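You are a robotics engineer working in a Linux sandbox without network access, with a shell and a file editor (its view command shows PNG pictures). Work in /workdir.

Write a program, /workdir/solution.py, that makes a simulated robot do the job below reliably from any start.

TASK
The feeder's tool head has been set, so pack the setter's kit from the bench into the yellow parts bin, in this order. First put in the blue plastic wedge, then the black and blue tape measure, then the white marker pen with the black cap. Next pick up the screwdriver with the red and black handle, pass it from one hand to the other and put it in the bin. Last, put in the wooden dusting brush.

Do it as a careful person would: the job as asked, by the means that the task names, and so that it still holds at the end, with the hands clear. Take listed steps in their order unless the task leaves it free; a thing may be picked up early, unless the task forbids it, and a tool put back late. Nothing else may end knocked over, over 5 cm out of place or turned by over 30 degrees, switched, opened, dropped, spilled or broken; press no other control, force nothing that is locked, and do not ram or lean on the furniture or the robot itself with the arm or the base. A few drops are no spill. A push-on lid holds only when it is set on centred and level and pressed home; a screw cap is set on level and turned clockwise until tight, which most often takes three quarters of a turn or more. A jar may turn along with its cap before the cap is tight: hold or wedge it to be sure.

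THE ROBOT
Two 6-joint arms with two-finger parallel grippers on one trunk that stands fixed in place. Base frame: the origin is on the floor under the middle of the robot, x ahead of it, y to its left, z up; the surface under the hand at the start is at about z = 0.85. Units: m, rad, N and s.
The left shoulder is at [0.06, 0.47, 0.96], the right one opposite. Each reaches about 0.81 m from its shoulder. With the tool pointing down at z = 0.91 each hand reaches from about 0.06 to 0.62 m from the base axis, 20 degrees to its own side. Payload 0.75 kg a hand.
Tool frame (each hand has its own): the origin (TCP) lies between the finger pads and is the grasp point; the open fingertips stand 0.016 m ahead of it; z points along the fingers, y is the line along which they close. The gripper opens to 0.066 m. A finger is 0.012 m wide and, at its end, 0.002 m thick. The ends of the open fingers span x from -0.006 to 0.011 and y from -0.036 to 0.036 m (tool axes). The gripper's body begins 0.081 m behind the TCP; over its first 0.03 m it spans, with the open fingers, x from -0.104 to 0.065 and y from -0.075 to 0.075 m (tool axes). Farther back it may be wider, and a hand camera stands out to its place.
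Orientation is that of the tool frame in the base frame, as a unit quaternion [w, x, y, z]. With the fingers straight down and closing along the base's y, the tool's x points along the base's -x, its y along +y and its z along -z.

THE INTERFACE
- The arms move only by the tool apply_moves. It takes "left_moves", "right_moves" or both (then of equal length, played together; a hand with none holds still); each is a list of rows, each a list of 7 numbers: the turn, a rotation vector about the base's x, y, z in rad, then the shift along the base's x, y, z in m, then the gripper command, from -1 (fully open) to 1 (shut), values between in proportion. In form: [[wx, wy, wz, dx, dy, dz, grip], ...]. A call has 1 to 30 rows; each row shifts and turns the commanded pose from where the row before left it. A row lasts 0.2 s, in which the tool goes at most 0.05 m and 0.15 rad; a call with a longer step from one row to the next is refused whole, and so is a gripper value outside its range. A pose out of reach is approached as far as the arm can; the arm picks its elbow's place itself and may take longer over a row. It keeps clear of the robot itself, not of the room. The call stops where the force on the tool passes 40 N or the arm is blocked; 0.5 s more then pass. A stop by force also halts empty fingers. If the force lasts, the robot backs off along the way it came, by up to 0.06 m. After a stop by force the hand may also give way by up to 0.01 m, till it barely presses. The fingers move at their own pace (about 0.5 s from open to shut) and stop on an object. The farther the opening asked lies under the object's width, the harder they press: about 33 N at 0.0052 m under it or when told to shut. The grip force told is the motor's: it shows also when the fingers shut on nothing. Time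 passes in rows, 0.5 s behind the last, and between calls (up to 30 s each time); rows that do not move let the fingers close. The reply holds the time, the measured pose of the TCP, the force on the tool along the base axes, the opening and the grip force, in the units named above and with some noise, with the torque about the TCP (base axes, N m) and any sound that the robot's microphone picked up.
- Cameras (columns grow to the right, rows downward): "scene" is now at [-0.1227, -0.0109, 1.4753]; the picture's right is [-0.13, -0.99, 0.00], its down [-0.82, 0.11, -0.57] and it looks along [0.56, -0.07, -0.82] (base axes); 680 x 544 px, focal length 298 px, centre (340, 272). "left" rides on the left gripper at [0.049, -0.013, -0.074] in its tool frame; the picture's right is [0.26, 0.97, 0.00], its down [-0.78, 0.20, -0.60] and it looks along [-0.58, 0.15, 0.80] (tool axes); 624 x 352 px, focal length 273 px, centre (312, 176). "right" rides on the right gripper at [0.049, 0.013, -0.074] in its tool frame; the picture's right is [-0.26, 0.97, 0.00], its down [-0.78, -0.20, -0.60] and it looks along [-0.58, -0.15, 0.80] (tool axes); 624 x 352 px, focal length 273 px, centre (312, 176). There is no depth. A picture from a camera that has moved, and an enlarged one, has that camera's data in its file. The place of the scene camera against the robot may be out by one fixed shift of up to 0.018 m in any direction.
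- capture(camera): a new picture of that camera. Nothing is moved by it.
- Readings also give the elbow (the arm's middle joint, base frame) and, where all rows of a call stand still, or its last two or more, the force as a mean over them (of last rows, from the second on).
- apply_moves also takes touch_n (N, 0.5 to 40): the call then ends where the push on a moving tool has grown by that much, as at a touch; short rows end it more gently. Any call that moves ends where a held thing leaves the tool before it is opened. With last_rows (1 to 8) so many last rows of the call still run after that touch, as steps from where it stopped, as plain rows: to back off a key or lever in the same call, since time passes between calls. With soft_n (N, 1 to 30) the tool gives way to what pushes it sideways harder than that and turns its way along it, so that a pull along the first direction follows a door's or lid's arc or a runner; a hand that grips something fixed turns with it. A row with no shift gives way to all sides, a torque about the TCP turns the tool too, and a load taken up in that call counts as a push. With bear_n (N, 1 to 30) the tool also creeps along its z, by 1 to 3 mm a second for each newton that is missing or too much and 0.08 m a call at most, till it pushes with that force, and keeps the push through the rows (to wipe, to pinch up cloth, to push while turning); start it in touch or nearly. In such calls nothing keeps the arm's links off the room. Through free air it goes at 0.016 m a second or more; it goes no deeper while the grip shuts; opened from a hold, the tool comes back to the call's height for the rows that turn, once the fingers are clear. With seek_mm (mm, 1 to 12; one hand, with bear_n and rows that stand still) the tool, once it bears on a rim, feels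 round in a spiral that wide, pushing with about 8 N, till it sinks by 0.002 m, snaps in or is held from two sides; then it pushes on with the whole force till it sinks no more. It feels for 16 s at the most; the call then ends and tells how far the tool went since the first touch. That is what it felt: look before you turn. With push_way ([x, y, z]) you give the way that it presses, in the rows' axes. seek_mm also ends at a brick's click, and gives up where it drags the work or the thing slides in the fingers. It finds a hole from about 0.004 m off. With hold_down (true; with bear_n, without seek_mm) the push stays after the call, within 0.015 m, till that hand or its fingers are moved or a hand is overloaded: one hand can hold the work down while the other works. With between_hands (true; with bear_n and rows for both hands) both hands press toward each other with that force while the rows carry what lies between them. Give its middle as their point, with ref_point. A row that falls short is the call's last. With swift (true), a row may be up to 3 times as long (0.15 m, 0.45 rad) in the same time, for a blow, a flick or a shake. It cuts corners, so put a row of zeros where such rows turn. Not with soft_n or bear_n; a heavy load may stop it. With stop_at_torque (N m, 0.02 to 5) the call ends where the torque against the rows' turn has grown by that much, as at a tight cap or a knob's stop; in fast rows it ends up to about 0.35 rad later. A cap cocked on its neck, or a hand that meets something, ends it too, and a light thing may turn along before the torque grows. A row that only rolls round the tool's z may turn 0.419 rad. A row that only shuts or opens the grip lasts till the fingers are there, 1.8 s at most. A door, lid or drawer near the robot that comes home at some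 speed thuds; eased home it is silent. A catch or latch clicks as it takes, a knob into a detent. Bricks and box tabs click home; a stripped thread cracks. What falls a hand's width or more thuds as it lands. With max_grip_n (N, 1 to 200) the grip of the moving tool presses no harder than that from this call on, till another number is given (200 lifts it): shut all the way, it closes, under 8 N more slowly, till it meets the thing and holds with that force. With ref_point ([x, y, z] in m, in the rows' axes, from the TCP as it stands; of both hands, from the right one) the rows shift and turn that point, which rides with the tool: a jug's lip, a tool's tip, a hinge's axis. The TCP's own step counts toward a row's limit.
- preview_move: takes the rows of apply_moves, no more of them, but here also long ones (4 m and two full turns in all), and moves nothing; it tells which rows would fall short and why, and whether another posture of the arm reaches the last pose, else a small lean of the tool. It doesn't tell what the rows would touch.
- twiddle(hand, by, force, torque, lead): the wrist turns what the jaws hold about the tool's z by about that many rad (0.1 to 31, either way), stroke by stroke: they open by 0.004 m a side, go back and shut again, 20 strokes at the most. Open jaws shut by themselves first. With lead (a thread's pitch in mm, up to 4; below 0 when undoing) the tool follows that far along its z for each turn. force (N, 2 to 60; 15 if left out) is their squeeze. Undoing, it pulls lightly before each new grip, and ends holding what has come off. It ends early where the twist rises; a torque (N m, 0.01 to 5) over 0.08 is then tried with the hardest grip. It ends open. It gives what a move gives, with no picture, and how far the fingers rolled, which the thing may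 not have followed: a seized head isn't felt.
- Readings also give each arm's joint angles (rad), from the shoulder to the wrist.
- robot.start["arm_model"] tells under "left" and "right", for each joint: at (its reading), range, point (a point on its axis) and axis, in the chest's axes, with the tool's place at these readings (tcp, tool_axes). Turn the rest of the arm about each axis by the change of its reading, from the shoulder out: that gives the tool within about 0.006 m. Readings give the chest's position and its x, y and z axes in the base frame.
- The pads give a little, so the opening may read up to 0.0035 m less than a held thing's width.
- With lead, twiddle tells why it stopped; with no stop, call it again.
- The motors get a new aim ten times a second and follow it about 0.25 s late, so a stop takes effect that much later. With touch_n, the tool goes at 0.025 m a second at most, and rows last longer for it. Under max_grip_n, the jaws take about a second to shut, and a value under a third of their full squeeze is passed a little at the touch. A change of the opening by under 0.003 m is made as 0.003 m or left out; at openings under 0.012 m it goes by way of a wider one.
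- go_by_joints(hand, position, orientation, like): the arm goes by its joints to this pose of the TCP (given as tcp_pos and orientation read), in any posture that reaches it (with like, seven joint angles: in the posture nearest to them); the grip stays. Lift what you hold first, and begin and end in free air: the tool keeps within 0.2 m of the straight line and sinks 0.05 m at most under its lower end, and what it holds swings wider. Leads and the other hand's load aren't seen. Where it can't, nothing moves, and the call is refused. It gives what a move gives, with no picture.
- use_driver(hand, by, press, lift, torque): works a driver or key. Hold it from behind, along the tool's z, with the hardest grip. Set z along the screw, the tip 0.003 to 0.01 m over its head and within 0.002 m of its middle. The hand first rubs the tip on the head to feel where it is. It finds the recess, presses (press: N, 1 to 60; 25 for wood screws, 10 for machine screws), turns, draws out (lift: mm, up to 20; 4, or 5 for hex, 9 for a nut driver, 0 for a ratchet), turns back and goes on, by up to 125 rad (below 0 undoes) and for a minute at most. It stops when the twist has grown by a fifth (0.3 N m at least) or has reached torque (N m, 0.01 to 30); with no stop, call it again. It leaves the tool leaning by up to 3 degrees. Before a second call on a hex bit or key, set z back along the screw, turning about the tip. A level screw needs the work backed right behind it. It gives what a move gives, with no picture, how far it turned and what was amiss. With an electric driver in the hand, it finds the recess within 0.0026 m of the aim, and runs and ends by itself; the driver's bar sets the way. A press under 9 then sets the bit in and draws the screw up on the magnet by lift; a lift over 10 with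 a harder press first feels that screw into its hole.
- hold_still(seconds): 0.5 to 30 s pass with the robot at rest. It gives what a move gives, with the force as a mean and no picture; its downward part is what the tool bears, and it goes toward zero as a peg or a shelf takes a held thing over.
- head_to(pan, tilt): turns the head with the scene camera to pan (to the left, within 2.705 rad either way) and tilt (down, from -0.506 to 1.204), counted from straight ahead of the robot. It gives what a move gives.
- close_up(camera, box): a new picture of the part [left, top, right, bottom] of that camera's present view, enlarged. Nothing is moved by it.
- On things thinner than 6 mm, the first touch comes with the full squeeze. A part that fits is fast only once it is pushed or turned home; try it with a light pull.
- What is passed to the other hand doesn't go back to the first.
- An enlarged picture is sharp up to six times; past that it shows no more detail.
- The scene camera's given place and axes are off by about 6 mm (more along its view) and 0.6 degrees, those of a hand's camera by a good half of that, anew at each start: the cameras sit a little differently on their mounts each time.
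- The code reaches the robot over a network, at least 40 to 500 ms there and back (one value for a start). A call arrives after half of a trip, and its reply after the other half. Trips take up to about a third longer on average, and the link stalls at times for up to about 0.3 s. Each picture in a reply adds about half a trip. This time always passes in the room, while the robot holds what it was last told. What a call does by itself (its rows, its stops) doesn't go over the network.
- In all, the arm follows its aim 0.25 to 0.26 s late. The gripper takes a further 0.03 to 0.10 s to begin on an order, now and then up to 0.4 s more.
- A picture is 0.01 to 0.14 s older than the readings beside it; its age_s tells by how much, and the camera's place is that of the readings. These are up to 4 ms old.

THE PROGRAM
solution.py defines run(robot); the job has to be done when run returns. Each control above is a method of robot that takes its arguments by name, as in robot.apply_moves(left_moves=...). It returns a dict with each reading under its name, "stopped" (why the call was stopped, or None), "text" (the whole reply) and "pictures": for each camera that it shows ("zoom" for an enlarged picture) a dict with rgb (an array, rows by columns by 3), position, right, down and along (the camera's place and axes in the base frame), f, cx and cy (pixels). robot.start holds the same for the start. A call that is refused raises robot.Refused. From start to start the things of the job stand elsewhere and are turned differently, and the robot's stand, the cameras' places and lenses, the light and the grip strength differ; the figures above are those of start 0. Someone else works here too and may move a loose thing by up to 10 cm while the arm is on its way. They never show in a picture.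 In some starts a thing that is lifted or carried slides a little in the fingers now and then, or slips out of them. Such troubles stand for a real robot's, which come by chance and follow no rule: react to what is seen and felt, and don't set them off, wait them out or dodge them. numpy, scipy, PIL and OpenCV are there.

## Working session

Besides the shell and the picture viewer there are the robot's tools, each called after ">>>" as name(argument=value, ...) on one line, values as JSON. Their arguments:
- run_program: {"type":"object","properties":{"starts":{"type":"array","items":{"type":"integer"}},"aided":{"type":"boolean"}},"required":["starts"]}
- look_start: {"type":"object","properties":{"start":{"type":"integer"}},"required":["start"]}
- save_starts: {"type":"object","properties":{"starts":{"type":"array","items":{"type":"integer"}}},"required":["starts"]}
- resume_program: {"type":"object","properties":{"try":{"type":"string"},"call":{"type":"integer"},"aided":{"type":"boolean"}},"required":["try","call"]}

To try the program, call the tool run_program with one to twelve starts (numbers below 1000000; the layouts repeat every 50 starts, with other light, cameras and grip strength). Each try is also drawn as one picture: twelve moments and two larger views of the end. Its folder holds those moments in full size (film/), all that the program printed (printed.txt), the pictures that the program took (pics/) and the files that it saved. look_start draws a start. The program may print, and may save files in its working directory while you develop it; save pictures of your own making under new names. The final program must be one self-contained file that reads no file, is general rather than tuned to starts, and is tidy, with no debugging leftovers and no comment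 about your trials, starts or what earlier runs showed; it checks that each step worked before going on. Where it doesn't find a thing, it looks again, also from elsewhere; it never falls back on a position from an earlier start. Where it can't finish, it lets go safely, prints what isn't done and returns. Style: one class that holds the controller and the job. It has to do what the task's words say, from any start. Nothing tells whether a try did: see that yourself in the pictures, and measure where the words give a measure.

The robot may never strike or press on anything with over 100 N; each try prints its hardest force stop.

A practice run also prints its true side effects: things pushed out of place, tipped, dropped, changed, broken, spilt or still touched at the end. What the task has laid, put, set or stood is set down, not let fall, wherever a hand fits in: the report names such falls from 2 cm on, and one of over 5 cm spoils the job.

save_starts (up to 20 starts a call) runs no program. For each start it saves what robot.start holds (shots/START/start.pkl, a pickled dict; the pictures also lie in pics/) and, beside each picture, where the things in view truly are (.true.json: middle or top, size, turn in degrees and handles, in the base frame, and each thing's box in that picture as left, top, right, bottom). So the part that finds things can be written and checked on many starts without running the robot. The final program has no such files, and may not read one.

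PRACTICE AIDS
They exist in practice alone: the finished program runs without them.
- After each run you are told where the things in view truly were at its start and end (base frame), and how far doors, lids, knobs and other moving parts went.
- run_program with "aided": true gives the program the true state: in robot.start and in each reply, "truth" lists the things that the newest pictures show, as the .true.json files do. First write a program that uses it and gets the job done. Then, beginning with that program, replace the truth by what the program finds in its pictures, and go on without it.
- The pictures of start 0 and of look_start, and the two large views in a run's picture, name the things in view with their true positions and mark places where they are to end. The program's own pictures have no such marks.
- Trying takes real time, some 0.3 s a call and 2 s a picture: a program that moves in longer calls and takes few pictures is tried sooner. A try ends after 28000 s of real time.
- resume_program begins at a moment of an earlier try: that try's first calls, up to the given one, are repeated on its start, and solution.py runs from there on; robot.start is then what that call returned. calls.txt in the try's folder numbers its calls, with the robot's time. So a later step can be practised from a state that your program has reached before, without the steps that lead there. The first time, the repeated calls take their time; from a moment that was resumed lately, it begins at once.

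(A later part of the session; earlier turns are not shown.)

View /workdir/tmp/a.png

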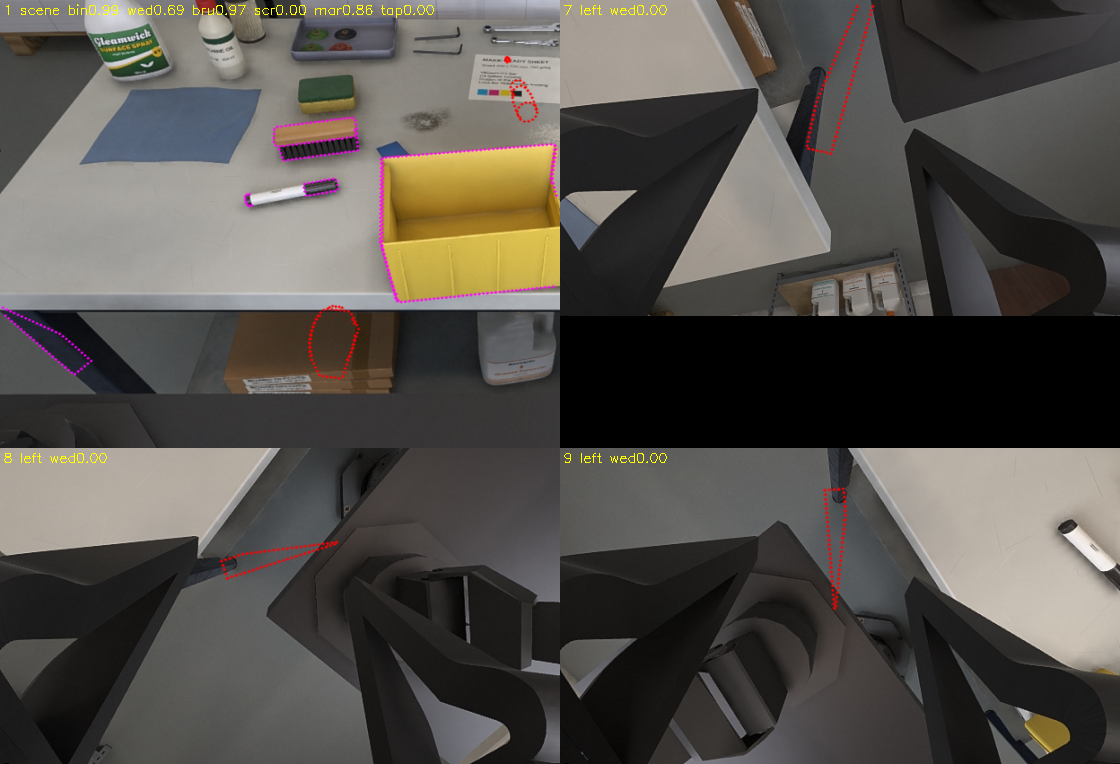

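```bash
cd /workdir/dev; wc -l p*.py debug.py; cat mk.sh; cat p6_job.py
```

```text
  113 p1_geom.py
   98 p2_model.py
  270 p3_vision.py
   91 p4_arm.py
  158 p5_plan.py
  130 p5b_bin.py
  822 p6_job.py
  105 debug.py
 1787 total
#!/bin/bash
cd /workdir/dev; ./build.sh p1_geom.py p2_model.py p3_vision.py p4_arm.py p5_plan.py p5b_bin.py p6_job.py "$@"; cd ..; python3 -c "import solution"; rm -rf __pycache__
from p5b_bin import *
#---8<---


# ---------------------------------------------------------------- the job

KIT = {"wedge": "blue wedge", "tape": "tape measure", "marker": "marker pen", "screwdriver": "screwdriver",
       "brush": "dusting brush"}
OTHER = {"left": "right", "right": "left"}
PARKED = {hand: pose([0.25, SHOULDER[hand][1], 1.16]) @ DOWN for hand in OTHER}
SAFE_HEIGHT = BIN_RIM + 0.035
HANDLE_ENDS = [(-0.064, -0.054), (-0.024, -0.014)]      # the two places where the screwdriver is held for the pass
BENCH_TILES = np.array([(x, y) for x in np.arange(0.24, 0.8, TILE) for y in np.arange(-0.64, 0.65, TILE)])

# What is estimated: each arm's joint offsets, the scene camera's shift and turn, each thing's x, y and heading.
SLOTS = {"left": slice(0, 6), "right": slice(6, 12), "scene": slice(12, 18),
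         **{name: slice(18 + 3 * i, 21 + 3 * i) for i, name in enumerate(SHAPES)}}
JOINT_DOUBT, JOINT_DRIFT = np.radians([0.8, 0.9, 0.9, 2.2, 2.2, 2.2]), np.radians([0.08, 0.12, 0.12, 0.25, 0.25, 0.25])
SCENE_DOUBT, PLACE_DOUBT = np.array([0.011, 0.011, 0.013, 0.01, 0.01, 0.01]), np.array([0.05, 0.05, 0.3])
SIGHT_DOUBT = np.array([0.001, 0.001, 0.001, 0.005, 0.005, 0.005])
HOLD_DOUBT = np.array([0.003, 0.001, 0.0015, 0.015, 0.05, 0.015])


class KitPacker:
    """Packs the setter's kit into the parts bin."""

    def __init__(self, robot):
        self.robot, self.readings = robot, robot.start
        self.rng = np.random.default_rng(0)
        self.gaps = dict.fromkeys(OTHER, FULL_GAP)      # the openings last asked for
        self.commands = {}                              # the joint angles last asked for
        self.held = dict.fromkeys(OTHER)                # for each hand, the name and the hold of what it carries
        self.poses = {}                                 # the bin, and the things that lie on the bench
        self.packed = {}                                # the things in the bin, with their poses in its frame
        self.reserved = []                              # places in the bin that are kept for a later thing
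        self.felt = []                                  # places in the bin where a load met something unseen
        self.taker = None                               # the hand that the screwdriver has been passed to
        self.regrasps = dict.fromkeys(KIT, 2)           # how often a thing may still be set down for a better hold
        self.errors = np.zeros(18)
        self.covariance = np.diag(np.concatenate([JOINT_DOUBT, JOINT_DOUBT, SCENE_DOUBT] + [PLACE_DOUBT] * 6) ** 2)
        self.given_mounts = {hand: inverse(self.reported(hand)) @ camera_pose(robot.start["pictures"][hand])
                             for hand in OTHER}
        self.mounts, self.mount_match = dict(self.given_mounts), dict.fromkeys(OTHER, 0.7)
        self.vouched = set()                            # things that a close look misses although they are there
        self.ruled_out = []                             # places where the scene camera took something else for a thing
        self.practised = set()                          # the hands whose cameras have seen the bin
        self.whites = {"left": [], "right": [], "scene": []}
        self.scene = None                               # the scene camera's whole view

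    # ------------------------------------------------------------ moving

    def reported(self, hand):
        w, x, y, z = self.readings[hand + "_orientation"]
        return pose(self.readings[hand + "_tcp_pos"], Rotation.from_quat([x, y, z, w]).as_rotvec())

    def joints(self, hand):
        return joints_for(hand, self.reported(hand)) + self.errors[SLOTS[hand]]

    def tool(self, hand):
        """Where the tool truly is."""
        return forward(hand, self.joints(hand))

    def gap(self, hand):
        return self.readings[hand + "_finger_gap"]

    def holding(self, hand):
        return self.held[hand] is not None and self.gap(hand) > 0.003

    def outer_points(self, hand):
        """The hand and what it carries, as points in the tool frame."""
        points, held = hand_cloud(self.gap(hand)), self.held[hand]
        return np.vstack([points, apply(held.hold, CLOUDS[held.name])]) if held else points

    def send(self, hand, rows):
        """Plays rows of turns and shifts. False if they were stopped or fell short."""
        grip = 1 - 2 * self.gaps[hand] / FULL_GAP
        moves = [[float(value) for value in (*row, grip)] for row in rows]
        self.readings = self.robot.apply_moves(**{hand + "_moves": moves})
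        if self.readings["stopped"] is None and "out of reach" not in self.readings["text"]:
            return True
        self.reset_command(hand)
        return False

    def open_to(self, hand, gap):
        """Sets the fingers' opening, and waits till they have come to rest; 0 grips."""
        self.gaps[hand] = min(gap, FULL_GAP)
        for _ in range(4):
            before = self.gap(hand)
            self.send(hand, np.zeros((3, 6)))
            if min(abs(self.gap(hand) - before), abs(self.gap(hand) - self.gaps[hand])) < 0.002:
                break

    def reset_command(self, hand):
        """Makes the pose that the arm is told to hold a known one: the pose that it is in."""
        for _ in range(3):
            self.commands[hand] = joints_for(hand, self.reported(hand))
            self.readings = self.robot.go_by_joints(hand=hand, position=self.readings[hand + "_tcp_pos"],
                                                    orientation=self.readings[hand + "_orientation"],
                                                    like=self.readings[hand + "_joint angles"])
            if self.readings["stopped"] is None:
                break

    def follow(self, hand, path):
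        """Moves through these true poses, each joint's command leading it by what it lags. False if it was stopped."""
        joints = np.vstack([self.joints(hand), joints_for(hand, np.asarray(path))]) - self.errors[SLOTS[hand]]
        ways = np.clip(np.diff(joints, axis=0) / 0.003, -1, 1)
        commands = np.vstack([self.commands[hand], joints + lead(hand, joints, np.vstack([ways[0], ways]))])
        poses = paced(hand, commands)
        self.commands[hand] = commands[-1]
        for first in range(0, len(poses) - 1, 30):
            part = poses[first:first + 31]
            rows = np.hstack([turn_between(part[:-1], part[1:]), np.diff(part[:, :3, 3], axis=0)])
            if not self.send(hand, rows):
                return False
        return True

    def pressing(self, hand):
        """Whether the tool stays further above its command than friction could hold it."""
        return (self.reported(hand) - forward(hand, self.commands[hand]))[2, 3] > 0.006

    def settle(self, hand, goal, tolerance=0.002):
        """Works off what the soft joints leave of a move."""
        aim = goal
        for _ in range(3):
            if distance(self.tool(hand), goal) < tolerance or self.pressing(hand):
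                break
            aim = shifted(aim, np.clip(0.6 * (goal - self.tool(hand))[:3, 3], -0.003, 0.003))
            self.follow(hand, [within_reach(hand, aim, FULL_REACH)])

    def ease_to(self, hand, goal):
        """Goes straight to a pose in short stages, and stops where the tool is held back. Returns what is left."""
        stages = line(hand, self.tool(hand), goal, 0.005)
        for stage in np.vstack([stages[-4::-3][::-1], stages[-3:]]):
            moved = self.follow(hand, [stage])
            miss = (self.tool(hand) - stage)[:3, 3]
            if not moved or self.pressing(hand) or miss[2] > 0.008 or np.linalg.norm(miss) > 0.02:
                break
        else:
            self.settle(hand, goal)
        if self.pressing(hand) or distance(self.tool(hand), goal) > 0.004:
            self.follow(hand, [self.lifted(hand, 0.003)])
        return distance(self.tool(hand), goal)

    def lifted(self, hand, angle):
        """The tool's pose with the arm raised at the shoulder alone, which takes it off whatever it rests on."""
        return forward(hand, self.joints(hand) - [0, angle, 0, 0, 0, 0])

    def aloft(self, hand, T):
        """T raised till the hand and its load would pass over the bin."""
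        for _ in range(3):
            lack = np.maximum(SAFE_HEIGHT - apply(T, self.outer_points(hand))[..., 2].min(-1), 0)
            T = within_reach(hand, shifted(T, np.multiply.outer(lack, UP)))
        return T

    def rise(self, hand):
        self.follow(hand, [self.lifted(hand, 0.025)])
        self.follow(hand, line(hand, self.tool(hand), self.aloft(hand, self.tool(hand)), 0.015))

    def draw_back(self, hand, by):
        self.follow(hand, line(hand, self.tool(hand), backed(self.tool(hand), by), 0.01))

    def travel(self, hand, goal, clearance=0.03):
        """Goes to a pose in free air, over whatever stands in the way. False if the load was lost or it is stuck."""
        heights = relief(self.poses.items(), 0.7 * clearance)
        for _ in range(3):
            now = self.tool(hand)
            path = forward(hand, np.linspace(self.joints(hand), joints_for(hand, goal), 24))
            if headroom(heights, path, self.outer_points(hand)).min() < clearance:
                first, last = self.aloft(hand, now), self.aloft(hand, goal)
                across = forward(hand, np.linspace(joints_for(hand, first), joints_for(hand, last), 24))
                path = np.vstack([line(hand, now, first, 0.015), self.aloft(hand, across), line(hand, last, goal, 0.015)])
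            arrived = self.follow(hand, path)
            if self.held[hand] and not self.holding(hand):
                return False
            if arrived:
                return True
            self.rise(hand)
        return False

    def park(self, hand):
        """Takes a hand out of the way; with a load it stays well over the bench."""
        goal = self.aloft(hand, shifted(PARKED[hand], [0.13, 0, -0.1])) if self.held[hand] else PARKED[hand]
        if distance(self.tool(hand), goal) > 0.04:
            self.travel(hand, goal)

    # ------------------------------------------------------------ seeing

    def camera(self, view, errors):
        """Where a view was truly taken from, given these errors."""
        own = errors[..., SLOTS[view.source]]
        if view.source == "scene":
            return view.given @ pose(own[..., :3], own[..., 3:])
        return forward(view.source, view.joints + own) @ self.mounts[view.source]

    def hand_view(self, hand):
        view = make_view(self.robot.capture(camera=hand)["pictures"][hand], self.whites[hand])
        view.source, view.joints = hand, joints_for(hand, view.camera @ inverse(self.given_mounts[hand]))
        if self.mount_match[hand] < 0.95 and self.gap(hand) > FULL_GAP - 0.002:
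            self.measure_mount(view)
        view.camera = self.mounts[hand]
        for _, points in finger_shape(self.gap(hand), whole=True):
            paint(view.blind, project(view, points))
        view.blind = cv2.dilate(view.blind, np.ones((9, 9), np.uint8))
        self.covariance[SLOTS[hand], SLOTS[hand]] += np.diag(JOINT_DRIFT ** 2)
        return view

    def measure_mount(self, view):
        """Finds how a hand's camera sits, from the open fingers in its picture."""
        hand = view.source
        view.camera, view.hidden = self.given_mounts[hand], np.ones_like(view.blind)
        view.hidden[:-72, 70:-70] = 0
        seen = fit(view, finger_shape(self.gap(hand)), np.eye(4), [0.002, 0.002, 0.004] + [0.003] * 3,
                   (24, 14, 8, 5, 4), frame=view.camera)
        if seen.matched > self.mount_match[hand]:
            self.mounts[hand], self.mount_match[hand] = inverse(seen.pose) @ view.camera, seen.matched

    def scene_view(self, points=None):
        """The scene camera's picture, enlarged to show these points if any are given."""
        if points is None:
            picture = self.robot.capture(camera="scene")["pictures"]["scene"]
        else:
            pixels, size = project(self.scene, points), np.array(self.scene.blind.shape[::-1])
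            half = size / 2 * np.clip((np.ptp(pixels, axis=0) / size).max(), 0.25, 1)
            middle = np.clip((pixels.min(0) + pixels.max(0)) / 2, half, size - half)
            box = [int(edge) for edge in (*(middle - half), *(middle + half))]
            picture = self.robot.close_up(camera="scene", box=box)["pictures"]["zoom"]
        view = make_view(picture, self.whites["scene"])
        view.source, view.given = "scene", view.camera
        view.camera = self.camera(view, self.errors)
        for hand in OTHER:
            for points in arm_solids(hand, self.joints(hand), self.gap(hand)):
                paint(view.blind, project(view, points))
        view.blind &= cv2.dilate((view.colours["dark"] > 0.1).astype(np.uint8), np.ones((7, 7), np.uint8))
        return view

    def aim(self, view, name):
        """Readies a view for a look at one thing: whatever else is known in it counts as hidden."""
        view.camera, view.hidden = self.camera(view, self.errors), view.blind.copy()
        others = list(self.poses.items())
        others += [(held.name, self.tool(hand) @ held.hold) for hand, held in self.held.items() if held]
        carried = [held.name for held in self.held.values() if held]
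        for other, T in others:
            in_front = name != "bin" and name not in carried or other in carried
            if other != name and in_front:
                middle = corners(SHAPES[other]).mean(0)
                paint(view.hidden, project(view, apply(T, middle + (corners(SHAPES[other]) - middle) * 1.06)))

    def apparent(self, view, name, guess, change):
        """How a thing would appear moved from the guess (shift and turn), were the estimate changed like this."""
        own = change[..., SLOTS[name]]
        P = pivot(shifted(self.poses[name], own * [1, 1, 0]), own * UP)
        seen = view.camera @ inverse(self.camera(view, self.errors + change[..., :18])) @ P
        return np.hstack([(seen - guess)[..., :3, 3], turn_between(guess, seen)])

    def fuse(self, view, name, seen):
        """Improves the whole estimate by a sighting, unless the two contradict each other."""
        noise = (16 if view.source == "scene" else 4) * seen.covariance + np.diag(SIGHT_DOUBT ** 2)
        change = np.zeros(len(self.covariance))
        steps = np.vstack([change, 1e-4 * np.eye(len(change))])
        for _ in range(2):
            values = self.apparent(view, name, seen.guess, change + steps)
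            jacobian = (values[1:] - values[0]).T / 1e-4
            miss = seen.reading - values[0] + jacobian @ change
            doubt = jacobian @ self.covariance @ jacobian.T + noise
< truncated lines 277-552 >
..., bench, G, 0) + 0.01 * pitch ** 2 + 0.02 * roll ** 2 + 0.005 * np.abs(y))

        ranges = [(-0.6, 0.6), (-1, 1), (0.26, 0.48), (-0.45, 0.45), (-3.3, 3.3), (-0.3, 0.3), (-0.3, 0.3)]
        best, total = minimise(cost, ranges, self.rng)
        return Record(hand=hand, goal=placing(hand, held.name, held.hold, bench, *best[2:, None])[0][0], cost=total)

    def plan_pass(self, giver):
        """Where the hands meet: the giver's pose, and the taker's pose on the screwdriver."""
        taker, hold = OTHER[giver], self.held[giver].hold
        gripped, here = pinched(hold), self.tool(giver)[:3, 3]
        spans = [(low, high) for low, high in ((-0.08, gripped - 0.038), (gripped + 0.038, -0.01)) if low < high]
        onward = self.plan_hold(taker, "screwdriver", spans)
        new_hold, rolls = onward.hold, np.radians(np.arange(0, 361, 10))
        room = room_between_hands(hold, new_hold, rolls)
        heights = np.maximum(relief(self.poses.items(), 0.03), CLUTTER)
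        sweep = np.vstack([cloud(HAND_BODY + finger_shape(FULL_GAP), 120) - back * UP for back in (0, 0.04, 0.08, 0.12)])

        def meeting(x, y, z, yaw, slope, roll, between):
            S = pose(np.stack([x, y, z], -1)) @ about(2, yaw) @ about(1, slope) @ pose([0.05, 0, 0]) @ about(0, roll)
            return {giver: S @ inverse(hold), taker: S @ about(0, between) @ inverse(new_hold)}

        def cost(x, y, z, yaw, slope, roll, between):
            poses = meeting(x, y, z, yaw, slope, roll, between)
            total = 3 * np.maximum(0.018 - np.interp(between, rolls, room), 0) + 0.02 * slope ** 2
            total += 0.1 * (z - BENCH) + 0.25 * np.maximum(0.36 - x, 0)
            total += 3 * np.maximum(0.04 - headroom(heights, poses[giver] @ hold, CLOUDS["screwdriver"]), 0)
            for hand, T in poses.items():
                total += strain(hand, T) + strain(hand, backed(T, 0.12)) + 0.02 * np.maximum(0.3 - joint_room(hand, T), 0)
                total += 3 * np.maximum(0.035 - headroom(heights, T, sweep), 0)
                total += 0.1 * np.maximum(0.4 + T[..., 1, 2] * np.sign(SHOULDER[hand][1]), 0)
                total += 0.3 * np.maximum(0.35 + T[..., 2, 2], 0)
            way = here + np.multiply.outer([0.4, 0.6, 0.8, 1, 1, 1], np.stack([x, y, z], -1) - here)
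            over_bin = (BIN_INSIDE + 0.05 - np.abs(apply(inverse(self.poses["bin"]), way)[..., :2])).min(-1)
            return total + 0.06 * np.maximum(over_bin, 0).sum(0)

        ranges = [(0.28, 0.58), (-0.35, 0.35), (0.92, 1.15), (-3.2, 3.2), (-0.5, 0.5), (-3.2, 3.2), (0, 2 * np.pi)]
        best, total = minimise(cost, ranges, self.rng)
        poses = meeting(*best)
        return Record(giver=poses[giver], on_thing=inverse(poses[giver] @ hold) @ poses[taker], onward=onward, cost=total, best=best)

    def choose_grasp(self, name):
        """The best grasp of either hand."""
        spans = {hand: np.linalg.norm(self.poses[name][:3, 3] - SHOULDER[hand]) for hand in OTHER}
        plans = []
        for hand in sorted(OTHER, key=lambda hand: (name == "screwdriver" and hand != self.taker, spans[hand])):
            if spans[hand] < 0.78 and not any(plan.cost < EASY_FALL for plan in plans):
                plans += [plan for plan in [self.plan_grasp(hand, name)] if plan.possible]
                if plans and name == "screwdriver" and self.taker:
                    break
        if not plans:
            raise RuntimeError(f"neither hand can get at the {KIT[name]}")
        return min(plans, key=lambda plan: plan.cost)

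    # ------------------------------------------------------------ handling

    def take_up(self, hand, name, hold):
        """Notes a hand's load: how it was gripped, and how it was last seen to sit."""
        self.held[hand] = Record(name=name, gripped=hold, hold=hold)

    def approach(self, name, plan):
        """Comes down over a thing with two looks at it. False if it or the bin isn't where the plan needs it."""
        hand = plan.hand
        top = apply(self.poses[name], CLOUDS[name])[:, 2].max()
        for aside, height in ((0.03, 0.1), (0.005, 0.04)):
            G = self.poses[name] @ plan.on_thing
            T, ahead = G, np.array([-aside, 0, top + height - G[2, 3]])
            for _ in range(3):
                T = within_reach(hand, shifted(T, G[:3, 3] - apply(T, [ahead])[0]))
            room = headroom(relief(self.poses.items(), 0.012), T, hand_cloud(FULL_GAP))
            self.travel(hand, within_reach(hand, shifted(T, max(0.015 - room, 0) * UP)), clearance=height / 4)
            if height > 0.05:
                self.locate("bin", self.bin_close_up())
            view = self.hand_view(hand)
            self.take_stock(view, name)
            if not self.locate(name, view) and name not in self.vouched:
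                self.recheck(hand, name)
                return False
            if any(distance(self.poses[key], P) > 0.02 or angle_between(self.poses[key], P) > 0.2
                   for key, P in plan.planned_for.items()):
                return False
        return True

    def pick(self, name):
        """Picks a thing up from the bench. Returns the hand that has it, or None."""
        if name not in self.poses:
            self.find(name)
        plan = self.choose_grasp(name)
        hand = plan.hand
        self.park(OTHER[hand])
        if hand not in self.practised:
            self.view_bin(hand, 3)
        self.open_to(hand, FULL_GAP)
        if not self.approach(name, plan):
            return None
        G = self.poses[name] @ plan.on_thing
        self.open_to(hand, plan.gap)
        self.follow(hand, [within_reach(hand, shifted(G, (self.tool(hand) - G)[2, 3] * UP), FULL_REACH)])
        if self.ease_to(hand, G) < 0.008:
            missed = (inverse(G) @ self.tool(hand))[:3, 3] * [1, 0, 1]
            self.open_to(hand, 0)
            if abs(self.gap(hand) - plan.width) < 0.009:
                self.take_up(hand, name, shifted(plan.hold, -missed))
                del self.poses[name]
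                self.follow(hand, line(hand, self.tool(hand), within_reach(hand, shifted(G, 0.06 * UP)), 0.015))
                return hand if self.check_hold(hand) else None
            self.open_to(hand, plan.gap)
        self.rise(hand)
        self.survey()
        return None

    def set_down(self, plan):
        """Lays a hand's load on the bench."""
        hand, goal, held = plan.hand, plan.goal, self.held[plan.hand]
        if self.travel(hand, within_reach(hand, shifted(goal, 0.05 * UP))) and self.check_hold(hand):
            lowest = apply(goal, self.outer_points(hand))[:, 2].min()
            self.ease_to(hand, within_reach(hand, shifted(goal, (BENCH + 0.001 - lowest) * UP), FULL_REACH))
            if self.holding(hand):
                self.poses[held.name] = settled(held.name, self.let_go(hand, self.gap(hand) + 0.02), relief([], 0))
                self.forget_place(held.name)

    def regrasp(self, hand, cost):
        """Lays a load down again if it would go into the bin clearly better with a fresh hold. True if it did."""
        name = self.held[hand].name
        if self.regrasps[name] == 0:
            return False
        hands = [hand] if name == "screwdriver" else OTHER
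        best = min((self.plan_hold(taker, name, [HOLDS[name].span]) for taker in hands), key=lambda plan: plan.cost)
        if best.cost > cost - 0.008:
            return False
        self.regrasps[name] -= 1
        plan = self.plan_setting_down(hand, OTHER[hand] if name == "screwdriver" and not self.taker else best.hand)
        if plan.cost > 0.04:
            return False
        self.set_down(plan)
        return True

    def pass_on(self, giver):
        """Passes the screwdriver to the other hand. Returns that hand, or None."""
        taker, held = OTHER[giver], self.held[giver]
        self.park(taker)
        if taker not in self.practised:
            self.view_bin(taker, 3)
            self.park(taker)
        self.open_to(taker, FULL_GAP)
        for _ in range(4):
            plan, planned_hold, B = self.plan_pass(giver), held.hold, self.poses["bin"]
            if plan.onward.fall > 0.06 and self.regrasp(giver, plan.onward.cost) or not self.travel(giver, plan.giver):
                return None
            self.settle(giver, plan.giver, 0.005)
            self.locate("bin", self.bin_close_up())
            if not self.check_hold(giver):
                return None
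            if (distance(held.hold, planned_hold) > 0.012 or angle_between(held.hold, planned_hold) > 0.2
                    or distance(self.poses["bin"], B) > 0.02):
                continue
            if self.reach_for_offer(taker, plan.on_thing):
                self.take_up(taker, held.name, inverse(plan.on_thing))
                self.held[giver], self.taker = None, taker
                self.open_to(giver, FULL_GAP)
                self.draw_back(giver, 0.12)
                self.park(giver)
                return taker if self.check_hold(taker) else None
            self.open_to(taker, FULL_GAP)
            self.draw_back(taker, 0.1)
            self.park(taker)
            if not self.holding(giver):
                return None
        raise RuntimeError("the screwdriver can't be passed to the other hand")

    def reach_for_offer(self, taker, on_thing):
        """Grips what the other hand holds out, after a close look at it. True if the fingers have it."""
        giver = OTHER[taker]
        held = self.held[giver]
        offered = self.tool(giver) @ held.hold
        self.travel(taker, backed(offered @ on_thing, 0.12))
        self.follow(taker, [backed(offered @ on_thing, 0.05)])
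        self.settle(taker, backed(offered @ on_thing, 0.05))
        view = self.hand_view(taker)
        view.camera, view.hidden = self.camera(view, self.errors), view.blind
        for _, points in finger_shape(self.gap(giver), whole=True):
            paint(view.hidden, project(view, apply(self.tool(giver), before_lens(view, self.tool(giver), points))))
        seen = held.offer = sight(view, held.name, offered, [0.005, 0.005, 0.005, 0.03, 0.03, 0.03])
        goal = (seen.pose if seen.quality > 0.4 else offered) @ on_thing
        self.settle(taker, backed(goal, 0.04))
        if not self.holding(giver) or self.ease_to(taker, goal) > 0.008:
            return False
        self.open_to(taker, 0)
        return 0.02 < self.gap(taker) < 0.04

    def put_in(self, hand):
        """Sets a hand's load down in the bin. False if the load was lost, or laid on the bench for a better hold."""
        held, self.felt = self.held[hand], []
        for attempt in range(7):
            margin = 0.006 + 0.0005 * attempt
            plan = self.plan_placing(hand, margin)
            if (plan.fall > EASY_FALL or plan.cost > 0.08) and self.regrasp(hand, plan.cost):
                return False
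            if plan.cost > 0.15:
                break
            if not self.travel(hand, self.aloft(hand, plan.goal)) or not self.check_hold(hand):
                return False
            if not self.locate("bin", self.bin_close_up(), held.view):
                self.park(hand)
                if not self.locate("bin", self.bin_close_up()):
                    self.survey()
                continue
            final = self.plan_placing(hand, margin, near=plan)
            over = self.aloft(hand, final.goal)
            if final.cost > plan.cost + 0.012 or distance(over, self.tool(hand)) > 0.05:
                continue
            self.follow(hand, [over])
            self.settle(hand, over)
            short = self.ease_to(hand, final.goal)
            if not self.check_hold(hand):
                return False
            self.locate("bin", self.bin_close_up())
            P, in_bin = self.tool(hand) @ held.hold, inverse(self.poses["bin"])
            within = np.all(np.abs(apply(in_bin @ P, CLOUDS[held.name])[:, :2]) < BIN_INSIDE + 0.012)
            allowed = max(SAFE_FALL, final.fall + 0.006) + 0.01 * max(attempt - 2, 0)
            if within and P[2, 3] - final.pit.lowest < allowed:
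                floor = self.bin_floor(self.packed)
                self.packed[held.name] = in_bin @ settled(held.name, self.let_go(hand, final.pit.gap), floor)
                return True
            if within and short > 0.004:
                self.felt.append((held.name, in_bin @ shifted(P, -np.ptp(CLOUDS[held.name][:, 2]) * UP)))
            self.rise(hand)
            if not self.check_hold(hand):
                return False
        raise RuntimeError(f"the {KIT[held.name]} doesn't go into the bin")

    def let_go(self, hand, gap):
        """Opens the fingers just so far and draws the hand away. Returns the pose in which the load was let go."""
        P = self.tool(hand) @ self.held[hand].hold
        self.open_to(hand, gap)
        self.held[hand] = None
        self.draw_back(hand, 0.03)
        self.rise(hand)
        return P

    def pack(self, name):
        """Gets one thing into the bin, starting over from wherever it is after a step that failed."""
        self.reserve_room(name)
        for _ in range(12):
            hand = next((hand for hand in OTHER if self.held[hand]), None) or self.pick(name)
            if hand and name == "screwdriver" and hand != self.taker:
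                hand = self.pass_on(hand)
            if hand and self.put_in(hand):
                if self.inspect(hand, name) or not self.survey(name):
                    return
                del self.packed[name]
            for hand in OTHER:
                if self.held[hand] and not self.holding(hand):
                    self.held[hand] = None
                    self.open_to(hand, FULL_GAP)
                    if not self.survey(name) and self.inspect(hand, name):
                        early = " before it was passed" if name == "screwdriver" and not self.taker else ""
                        print(f"The {KIT[name]} slipped out of the fingers into the bin{early}.")
                        return
        raise RuntimeError(f"the {KIT[name]} keeps getting away")

    def run(self):
        try:
            for hand in OTHER:
                self.reset_command(hand)
                self.park(hand)
            self.readings = self.robot.head_to(pan=0.0, tilt=0.85)
            self.scene = self.scene_view()
            if not self.discover(self.scene, "bin", BENCH_TILES):
                self.find("bin")
            self.survey("wedge", "brush", "screwdriver", "marker", "tape")
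            for name in KIT:
                self.pack(name)
        except (RuntimeError, self.robot.Refused) as trouble:
            print(f"Stopped: {trouble}. Not packed:", ", ".join(KIT[name] for name in KIT if name not in self.packed))
            for hand in OTHER:
                if self.holding(hand):
                    self.set_down(self.plan_setting_down(hand, hand))
        for hand in OTHER:
            self.park(hand)


def run(robot):
    KitPacker(robot).run()
```

```bash
cd /workdir/dev; cat p3_vision.py
```

```text
from p2_model import *
#---8<---


# ---------------------------------------------------------------- pictures

TILE = 0.16


def camera_pose(picture):
    axes = np.stack([picture[key] for key in ("right", "down", "along")], 1)
    return pose(picture["position"], Rotation.from_matrix(axes).as_rotvec())


def make_view(picture, whites):
    """A picture with its camera, a soft mask for each colour of the kit, and masks for what is out of sight.

    whites gathers the bench's colour in this camera's pictures, for those that show little of the bench.
    """
    rgb = cv2.GaussianBlur(np.asarray(picture["rgb"], np.float32), (0, 0), 0.7)
    whites.append(bench_colour(rgb))
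    white = np.median(whites, axis=0)
    white *= np.clip(whites[-1].sum() / white.sum(), 0.85, 1.15)
    return Record(camera=camera_pose(picture), f=picture["f"], centre=np.array([picture["cx"], picture["cy"]]) - 0.5,
                  rgb=rgb, white=white, colours=colour_masks(rgb, white),
                  blind=np.zeros(rgb.shape[:2], np.uint8), hidden=np.zeros(rgb.shape[:2], np.uint8))


def bench_colour(rgb):
    """The colour of the grey bench top, which serves as the picture's white."""
    pixels = rgb[::4, ::4].reshape(-1, 3) + 1
    level = pixels.mean(1)
    grey = (np.ptp(pixels, axis=1) < 0.3 * pixels.max(1)) & (level > 0.55 * np.percentile(level, 90))
    if grey.mean() < 0.02:
        return np.full(3, max(np.percentile(pixels.max(1), 90), 60.0))
    white = np.median(pixels[grey], axis=0)
    unclipped = grey & (pixels.max(1) < 250)
    if unclipped.mean() > 0.02:
        white = white.mean() * np.median(pixels[unclipped] / level[unclipped, None], axis=0)
    return white


def ramp(x, start, end):
    return np.clip((x - start) / (end - start), 0, 1)


def colour_masks(rgb, white):
    r, g, b = np.moveaxis((rgb + 6) / (white + 6), -1, 0).astype(np.float32)
    warm, sunny, level = np.log(r / g), np.log(g / b), np.maximum(np.maximum(r, g), b)
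    lit = ramp(level, 0.15, 0.28)
    masks = {
        "blue": ramp(-warm - sunny, 0.2, 0.45) * lit,
        "yellow": ramp(sunny - warm, 0.3, 0.5) * ramp(warm, -0.15, -0.05) * lit,
        "wood": ramp(warm, 0.08, 0.17) * ramp(warm, 0.6, 0.45) * ramp(sunny, 0.12, 0.22)
        * ramp(sunny - warm, 0.45, 0.28) * lit,
        "red": ramp(warm, 0.35, 0.6) * ramp(sunny - warm, 0.0, -0.2) * lit,
    }
    plain = ramp(np.abs(warm) + np.abs(sunny), 0.5, 0.3)
    masks["dark"] = ramp(level, 0.68, 0.45) * np.maximum(plain, 1 - lit)
    label = cv2.morphologyEx(masks["blue"], cv2.MORPH_CLOSE, np.ones((19, 19)))
    masks["case"] = np.max([ramp(level, 0.68, 0.45) * ramp(sunny, 0.5, 0.3) * ramp(warm, 0.5, 0.3), 1 - lit, label], 0)
    masks["white"] = ramp(level, 0.55, 0.8) * plain
    masks["steel"] = plain
    return masks


def project(view, points):
    local = apply(inverse(view.camera), points)
    return view.centre + view.f * local[..., :2] / np.maximum(local[..., 2:], 0.005)


def before_lens(view, T, points):
    """The corners of a convex part at the pose T, cut off where it reaches behind the camera."""
    depth = apply(inverse(view.camera) @ T, points)[:, 2] - 0.01
    front, back = depth > 0, depth <= 0
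    share = (depth[front, None] / (depth[front, None] - depth[back]))[..., None]
    return np.vstack([points[front], (points[front, None] * (1 - share) + points[back] * share).reshape(-1, 3)])


def sample(image, pixels, outside=0):
    """The image's values at these (column, row) places; pixels is a grid of them."""
    return cv2.remap(image, pixels.astype(np.float32), None, cv2.INTER_LINEAR, borderValue=outside)


def paint(mask, pixels, value=1):
    """Fills the convex hull of these pixels."""
    hull = cv2.convexHull(np.round(np.clip(pixels, -8000, 8000) * 8).astype(np.int32))
    cv2.fillConvexPoly(mask, hull, value, shift=3)


def inside(polygon, pixels):
    """Which pixels lie in the convex polygon, whose corners are in OpenCV's order."""
    side = np.roll(polygon, -1, 0) - polygon
    offset = pixels[:, None] - polygon
    return np.all(side[:, 0] * offset[..., 1] - side[:, 1] * offset[..., 0] >= 0, axis=1)


def outline(view, parts, T):
    """The visible outline of each part: (colour, points in the thing's frame, pixels, outward normals)."""
    hulls = []
    for colour, vertices in parts:
        vertices = before_lens(view, T, vertices)
        if len(vertices) > 3:
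            pixels = project(view, apply(T, vertices))
            order = cv2.convexHull(pixels.astype(np.float32), returnPoints=False)[:, 0]
            depth = np.linalg.norm(apply(T, vertices).mean(0) - view.camera[:3, 3])
            hulls.append((colour, vertices[order], pixels[order], depth))
    height, width = view.hidden.shape
    for colour, vertices, polygon, depth in hulls:
        if colour in ("white", "steel") or len(vertices) < 3:
            continue
        side = np.roll(polygon, -1, 0) - polygon
        length = np.linalg.norm(side, axis=1)
        ends = np.cumsum(length)
        along = np.linspace(0, ends[-1], int(np.clip(ends[-1] / 5, 12, 1500)), endpoint=False)
        edge = np.searchsorted(ends, along, side="right")
        share = 1 - (ends[edge] - along) / np.maximum(length[edge], 1e-9)
        far = apply(inverse(view.camera) @ T, vertices)[:, 2]
        share = share * far[edge] / (share * far[edge] + (1 - share) * np.roll(far, -1)[edge])
        points = vertices[edge] + share[:, None] * (np.roll(vertices, -1, 0) - vertices)[edge]
        pixels = project(view, apply(T, points))
        normals = unit(side[edge, ::-1] * [1, -1])
        seen = np.all((pixels > 3) & (pixels < [width - 4, height - 4]), axis=1)
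        for other_colour, _, other, other_depth in hulls:
            if other is not polygon and (other_colour == colour or other_depth < depth):
                seen &= ~inside(other, pixels + 2 * normals)
        if seen.any():
            yield colour, points[seen], pixels[seen], normals[seen]


def find_edges(view, colour, pixels, normals, reach):
    """Looks along each normal for where the colour ends: (offset in pixels, found, open to view)."""
    half = 4
    steps = np.arange(-reach - half, reach + half + 1)
    line = pixels[:, None] + steps[:, None] * normals[:, None]
    blocked = sample(view.hidden, line, 1) > 0
    total = np.cumsum(np.pad(sample(view.colours[colour], line), ((0, 0), (1, 0))), axis=1)
    k = np.arange(half, len(steps) - half)
    drop = (total[:, k] - total[:, k - half] - total[:, k + half + 1] + total[:, k + 1]) / half
    shut = np.cumsum(np.pad(blocked, ((0, 0), (1, 0))), axis=1)
    free = shut[:, k + half + 1] == shut[:, k - half]
    best = np.argmax(drop * free * (1 - 0.4 * np.abs(steps[k]) / reach), axis=1)
    rows = np.arange(len(pixels))
    found = (drop * free)[rows, best] > 0.3
    # The edge itself lies where the picture changes fastest.
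    fine = steps[k][best][:, None] + np.arange(-3, 3.1, 0.5)
    profile = sample(view.rgb, pixels[:, None] + fine[..., None] * normals[:, None])
    slope = np.einsum("nkc,nc->nk", np.diff(profile, axis=1), unit(profile[:, -1] - profile[:, 0]))
    weight = np.maximum(slope - 0.5 * slope.max(1, keepdims=True), 0) + 1e-9
    return (weight * (fine[:, :-1] + 0.25)).sum(1) / weight.sum(1), found, free[:, reach]


def fit(view, parts, guess, spread, reaches, frame=None):
    """Lays a shape's outline on the picture's edges, by a shift and a turn about the frame.

    spread is the standard deviation expected of these six numbers; reaches tells how many pixels far the edges are
    sought, round by round. Returns the pose, the share of the visible outline that matched, and what the edges
    alone say of the six numbers (reading, with its covariance).
    """
    frame = pose(guess[:3, 3]) if frame is None else frame
    spread, x = np.asarray(spread, float), np.zeros(6)
    grain = max(1.0, 0.0005 * view.f / np.linalg.norm(guess[:3, 3] - view.camera[:3, 3]))

    def placed(x):
        return frame @ pose((x * spread)[..., :3], (x * spread)[..., 3:]) @ inverse(frame) @ guess

    for reach in reaches:
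        marks = [(points, pixels, normals, *find_edges(view, colour, pixels, normals, reach))
                 for colour, points, pixels, normals in outline(view, parts, placed(x))]
        if sum(mark[4].sum() for mark in marks) < 8:
            return Record(guess=guess, pose=guess, matched=0.0)
        points, pixels, normals, offset, found, free = (np.concatenate(column) for column in zip(*marks))
        moved = project(view, apply(placed(x + 1e-3 * np.eye(6)), points[found])) - pixels[found]
        jacobian, error, step = (moved * normals[found]).sum(-1).T / 1e-3, -offset[found], np.zeros(6)
        for scale in (reach, reach / 2, reach / 3, reach / 4):
            weight = 1 / (1 + ((error + jacobian @ step) / max(scale, grain)) ** 2) ** 2 / (2 * grain + reach / 4) ** 2
            information = jacobian.T @ (weight[:, None] * jacobian) + np.eye(6)
            step = -np.linalg.solve(information, jacobian.T @ (weight * error) + x)
        x = x + step
    matched = (np.abs(error + jacobian @ step) < 2.2 * grain).sum() / (free | found).sum()
    doubt = np.linalg.inv(information - 0.99 * np.eye(6))
    return Record(guess=guess, pose=placed(x), matched=matched, reading=spread * (doubt @ information @ x),
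                  covariance=doubt * np.outer(spread, spread))


def draw_shape(parts, T, eye, to_pixels, size):
    """For each colour of a shape, the mask of where it shows from this eye point."""
    colours, canvas = sorted({colour for colour, _ in parts}), np.zeros(size, np.uint8)
    placed = [(colour, apply(T, points)) for colour, points in parts]
    for colour, points in sorted(placed, key=lambda part: -np.linalg.norm(part[1].mean(0) - eye)):
        paint(canvas, to_pixels(points), 1 + colours.index(colour))
    return {colour: (canvas == 1 + index).astype(np.uint8) for index, colour in enumerate(colours)}


def judge(view, name, sighting, strict=False):
    """Adds to a sighting how much of the thing is open to view, and how well that part agrees with the picture.

    A strict judge also wants to see both the black and the blue of the tape measure's case.
    """
    height, width = view.hidden.shape
    parts = [(colour, before_lens(view, sighting.pose, points)) for colour, points in SHAPES[name]]
    masks = draw_shape([part for part in parts if len(part[1])], sighting.pose, view.camera[:3, 3],
                       lambda points: project(view, points), (height, width))
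    areas = [(view.colours[colour][(mask > 0) & (view.hidden == 0)], colour) for colour, mask in masks.items()]
    fills = [values.mean() for values, colour in areas if len(values) > 30 and colour != "steel"]
    if strict and "case" in masks and fills:
        area = np.any(list(masks.values()), 0) & (view.hidden == 0)
        fills += [15 * view.colours["blue"][area].mean(), 1.5 * view.colours["dark"][area].mean()]
    sighting.shown = (sample(view.hidden, project(view, apply(sighting.pose, CLOUDS[name]))[None], 1) == 0).mean()
    sighting.quality = sighting.matched * ramp(min(fills, default=0.0), 0.1, 0.5)
    return sighting


def likely_poses(view, name, rest, places):
    """Slides drawings of a thing over the picture, laid flat on the bench, in tiles around these places.

    Returns (score, pose) for the best spot of each tile and heading.
    """
    parts, eye, level = SHAPES[name], view.camera[:3, 3], rest[2, 3]
    cell = 0.006 if name == "bin" else 0.003
    half, slack = 40, round(TILE / 2 / cell) + 2
    steps = cell * np.arange(-half - slack, half + slack + 1)
    results = []
    for place in places:
        middle = np.array([place[0], place[1], level])
        pixels = project(view, middle + np.stack(np.meshgrid(steps, steps, [0.0]), -1)[:, :, 0])
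        visible = sample(view.hidden, pixels, 1) == 0
        evidence = {colour: (sample(view.colours[colour], pixels) - 0.5) * visible for colour, _ in parts}
        if (evidence[parts[0][0]][half // 2:-half // 2, half // 2:-half // 2] > 0).sum() < 8:
            continue

        def to_cells(points):
            flat = eye + (points - eye) * (eye[2] - level) / np.maximum(eye[2] - points[:, 2:], 0.01)
            return (flat - middle)[:, :2] / cell + half

        for yaw in np.radians(np.arange(0, 360, 10)):
            T = pose([place[0], place[1], 0], yaw * UP) @ rest
            score = best = 0.0
            for colour, mask in draw_shape(parts, T, eye, to_cells, (2 * half + 1,) * 2).items():
                if colour != "steel":
                    around = mask if colour == "white" else cv2.dilate(mask, np.ones((7, 7), np.uint8))
                    kernel = (2.0 * mask - around).astype(np.float32) * (0.3 if colour == "white" else 1)
                    score = score + cv2.matchTemplate(evidence[colour], kernel, cv2.TM_CCORR)
                    best += np.abs(kernel).sum() / 2
            _, top, _, spot = cv2.minMaxLoc(score)
            results.append((top / best, shifted(T, [(spot[0] - slack) * cell, (spot[1] - slack) * cell, 0])))
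    return results


def sight(view, name, guess, spread, strict=False):
    """Fits a thing near a guessed pose and judges the fit."""
    pixels_per_metre = view.f / np.linalg.norm(guess[:3, 3] - view.camera[:3, 3])
    reaches = np.geomspace(np.clip(pixels_per_metre * 0.012, 8, 30), np.clip(pixels_per_metre * 0.002, 4, 7), 6)
    return judge(view, name, fit(view, SHAPES[name], guess, spread, reaches.round().astype(int)), strict)


def search(view, name, rests, places, spread, strict=True):
    """The best sighting of a thing that lies in one of these ways near one of these places, or None."""
    candidates = sorted((c for rest in rests for c in likely_poses(view, name, rest, places)), key=lambda c: -c[0])
    tried, best = [], None
    for score, T in candidates:
        if len(tried) == 8 or score < max(0.2, 0.6 * candidates[0][0]):
            break
        if all(distance(T, other) > 0.02 or angle_between(T, other) > 0.4 for other in tried):
            tried.append(T)
            sighting = sight(view, name, T, spread, strict)
            sighting.merit = sighting.quality + score
            if best is None or sighting.merit > best.merit:
                best = sighting
    return best
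```

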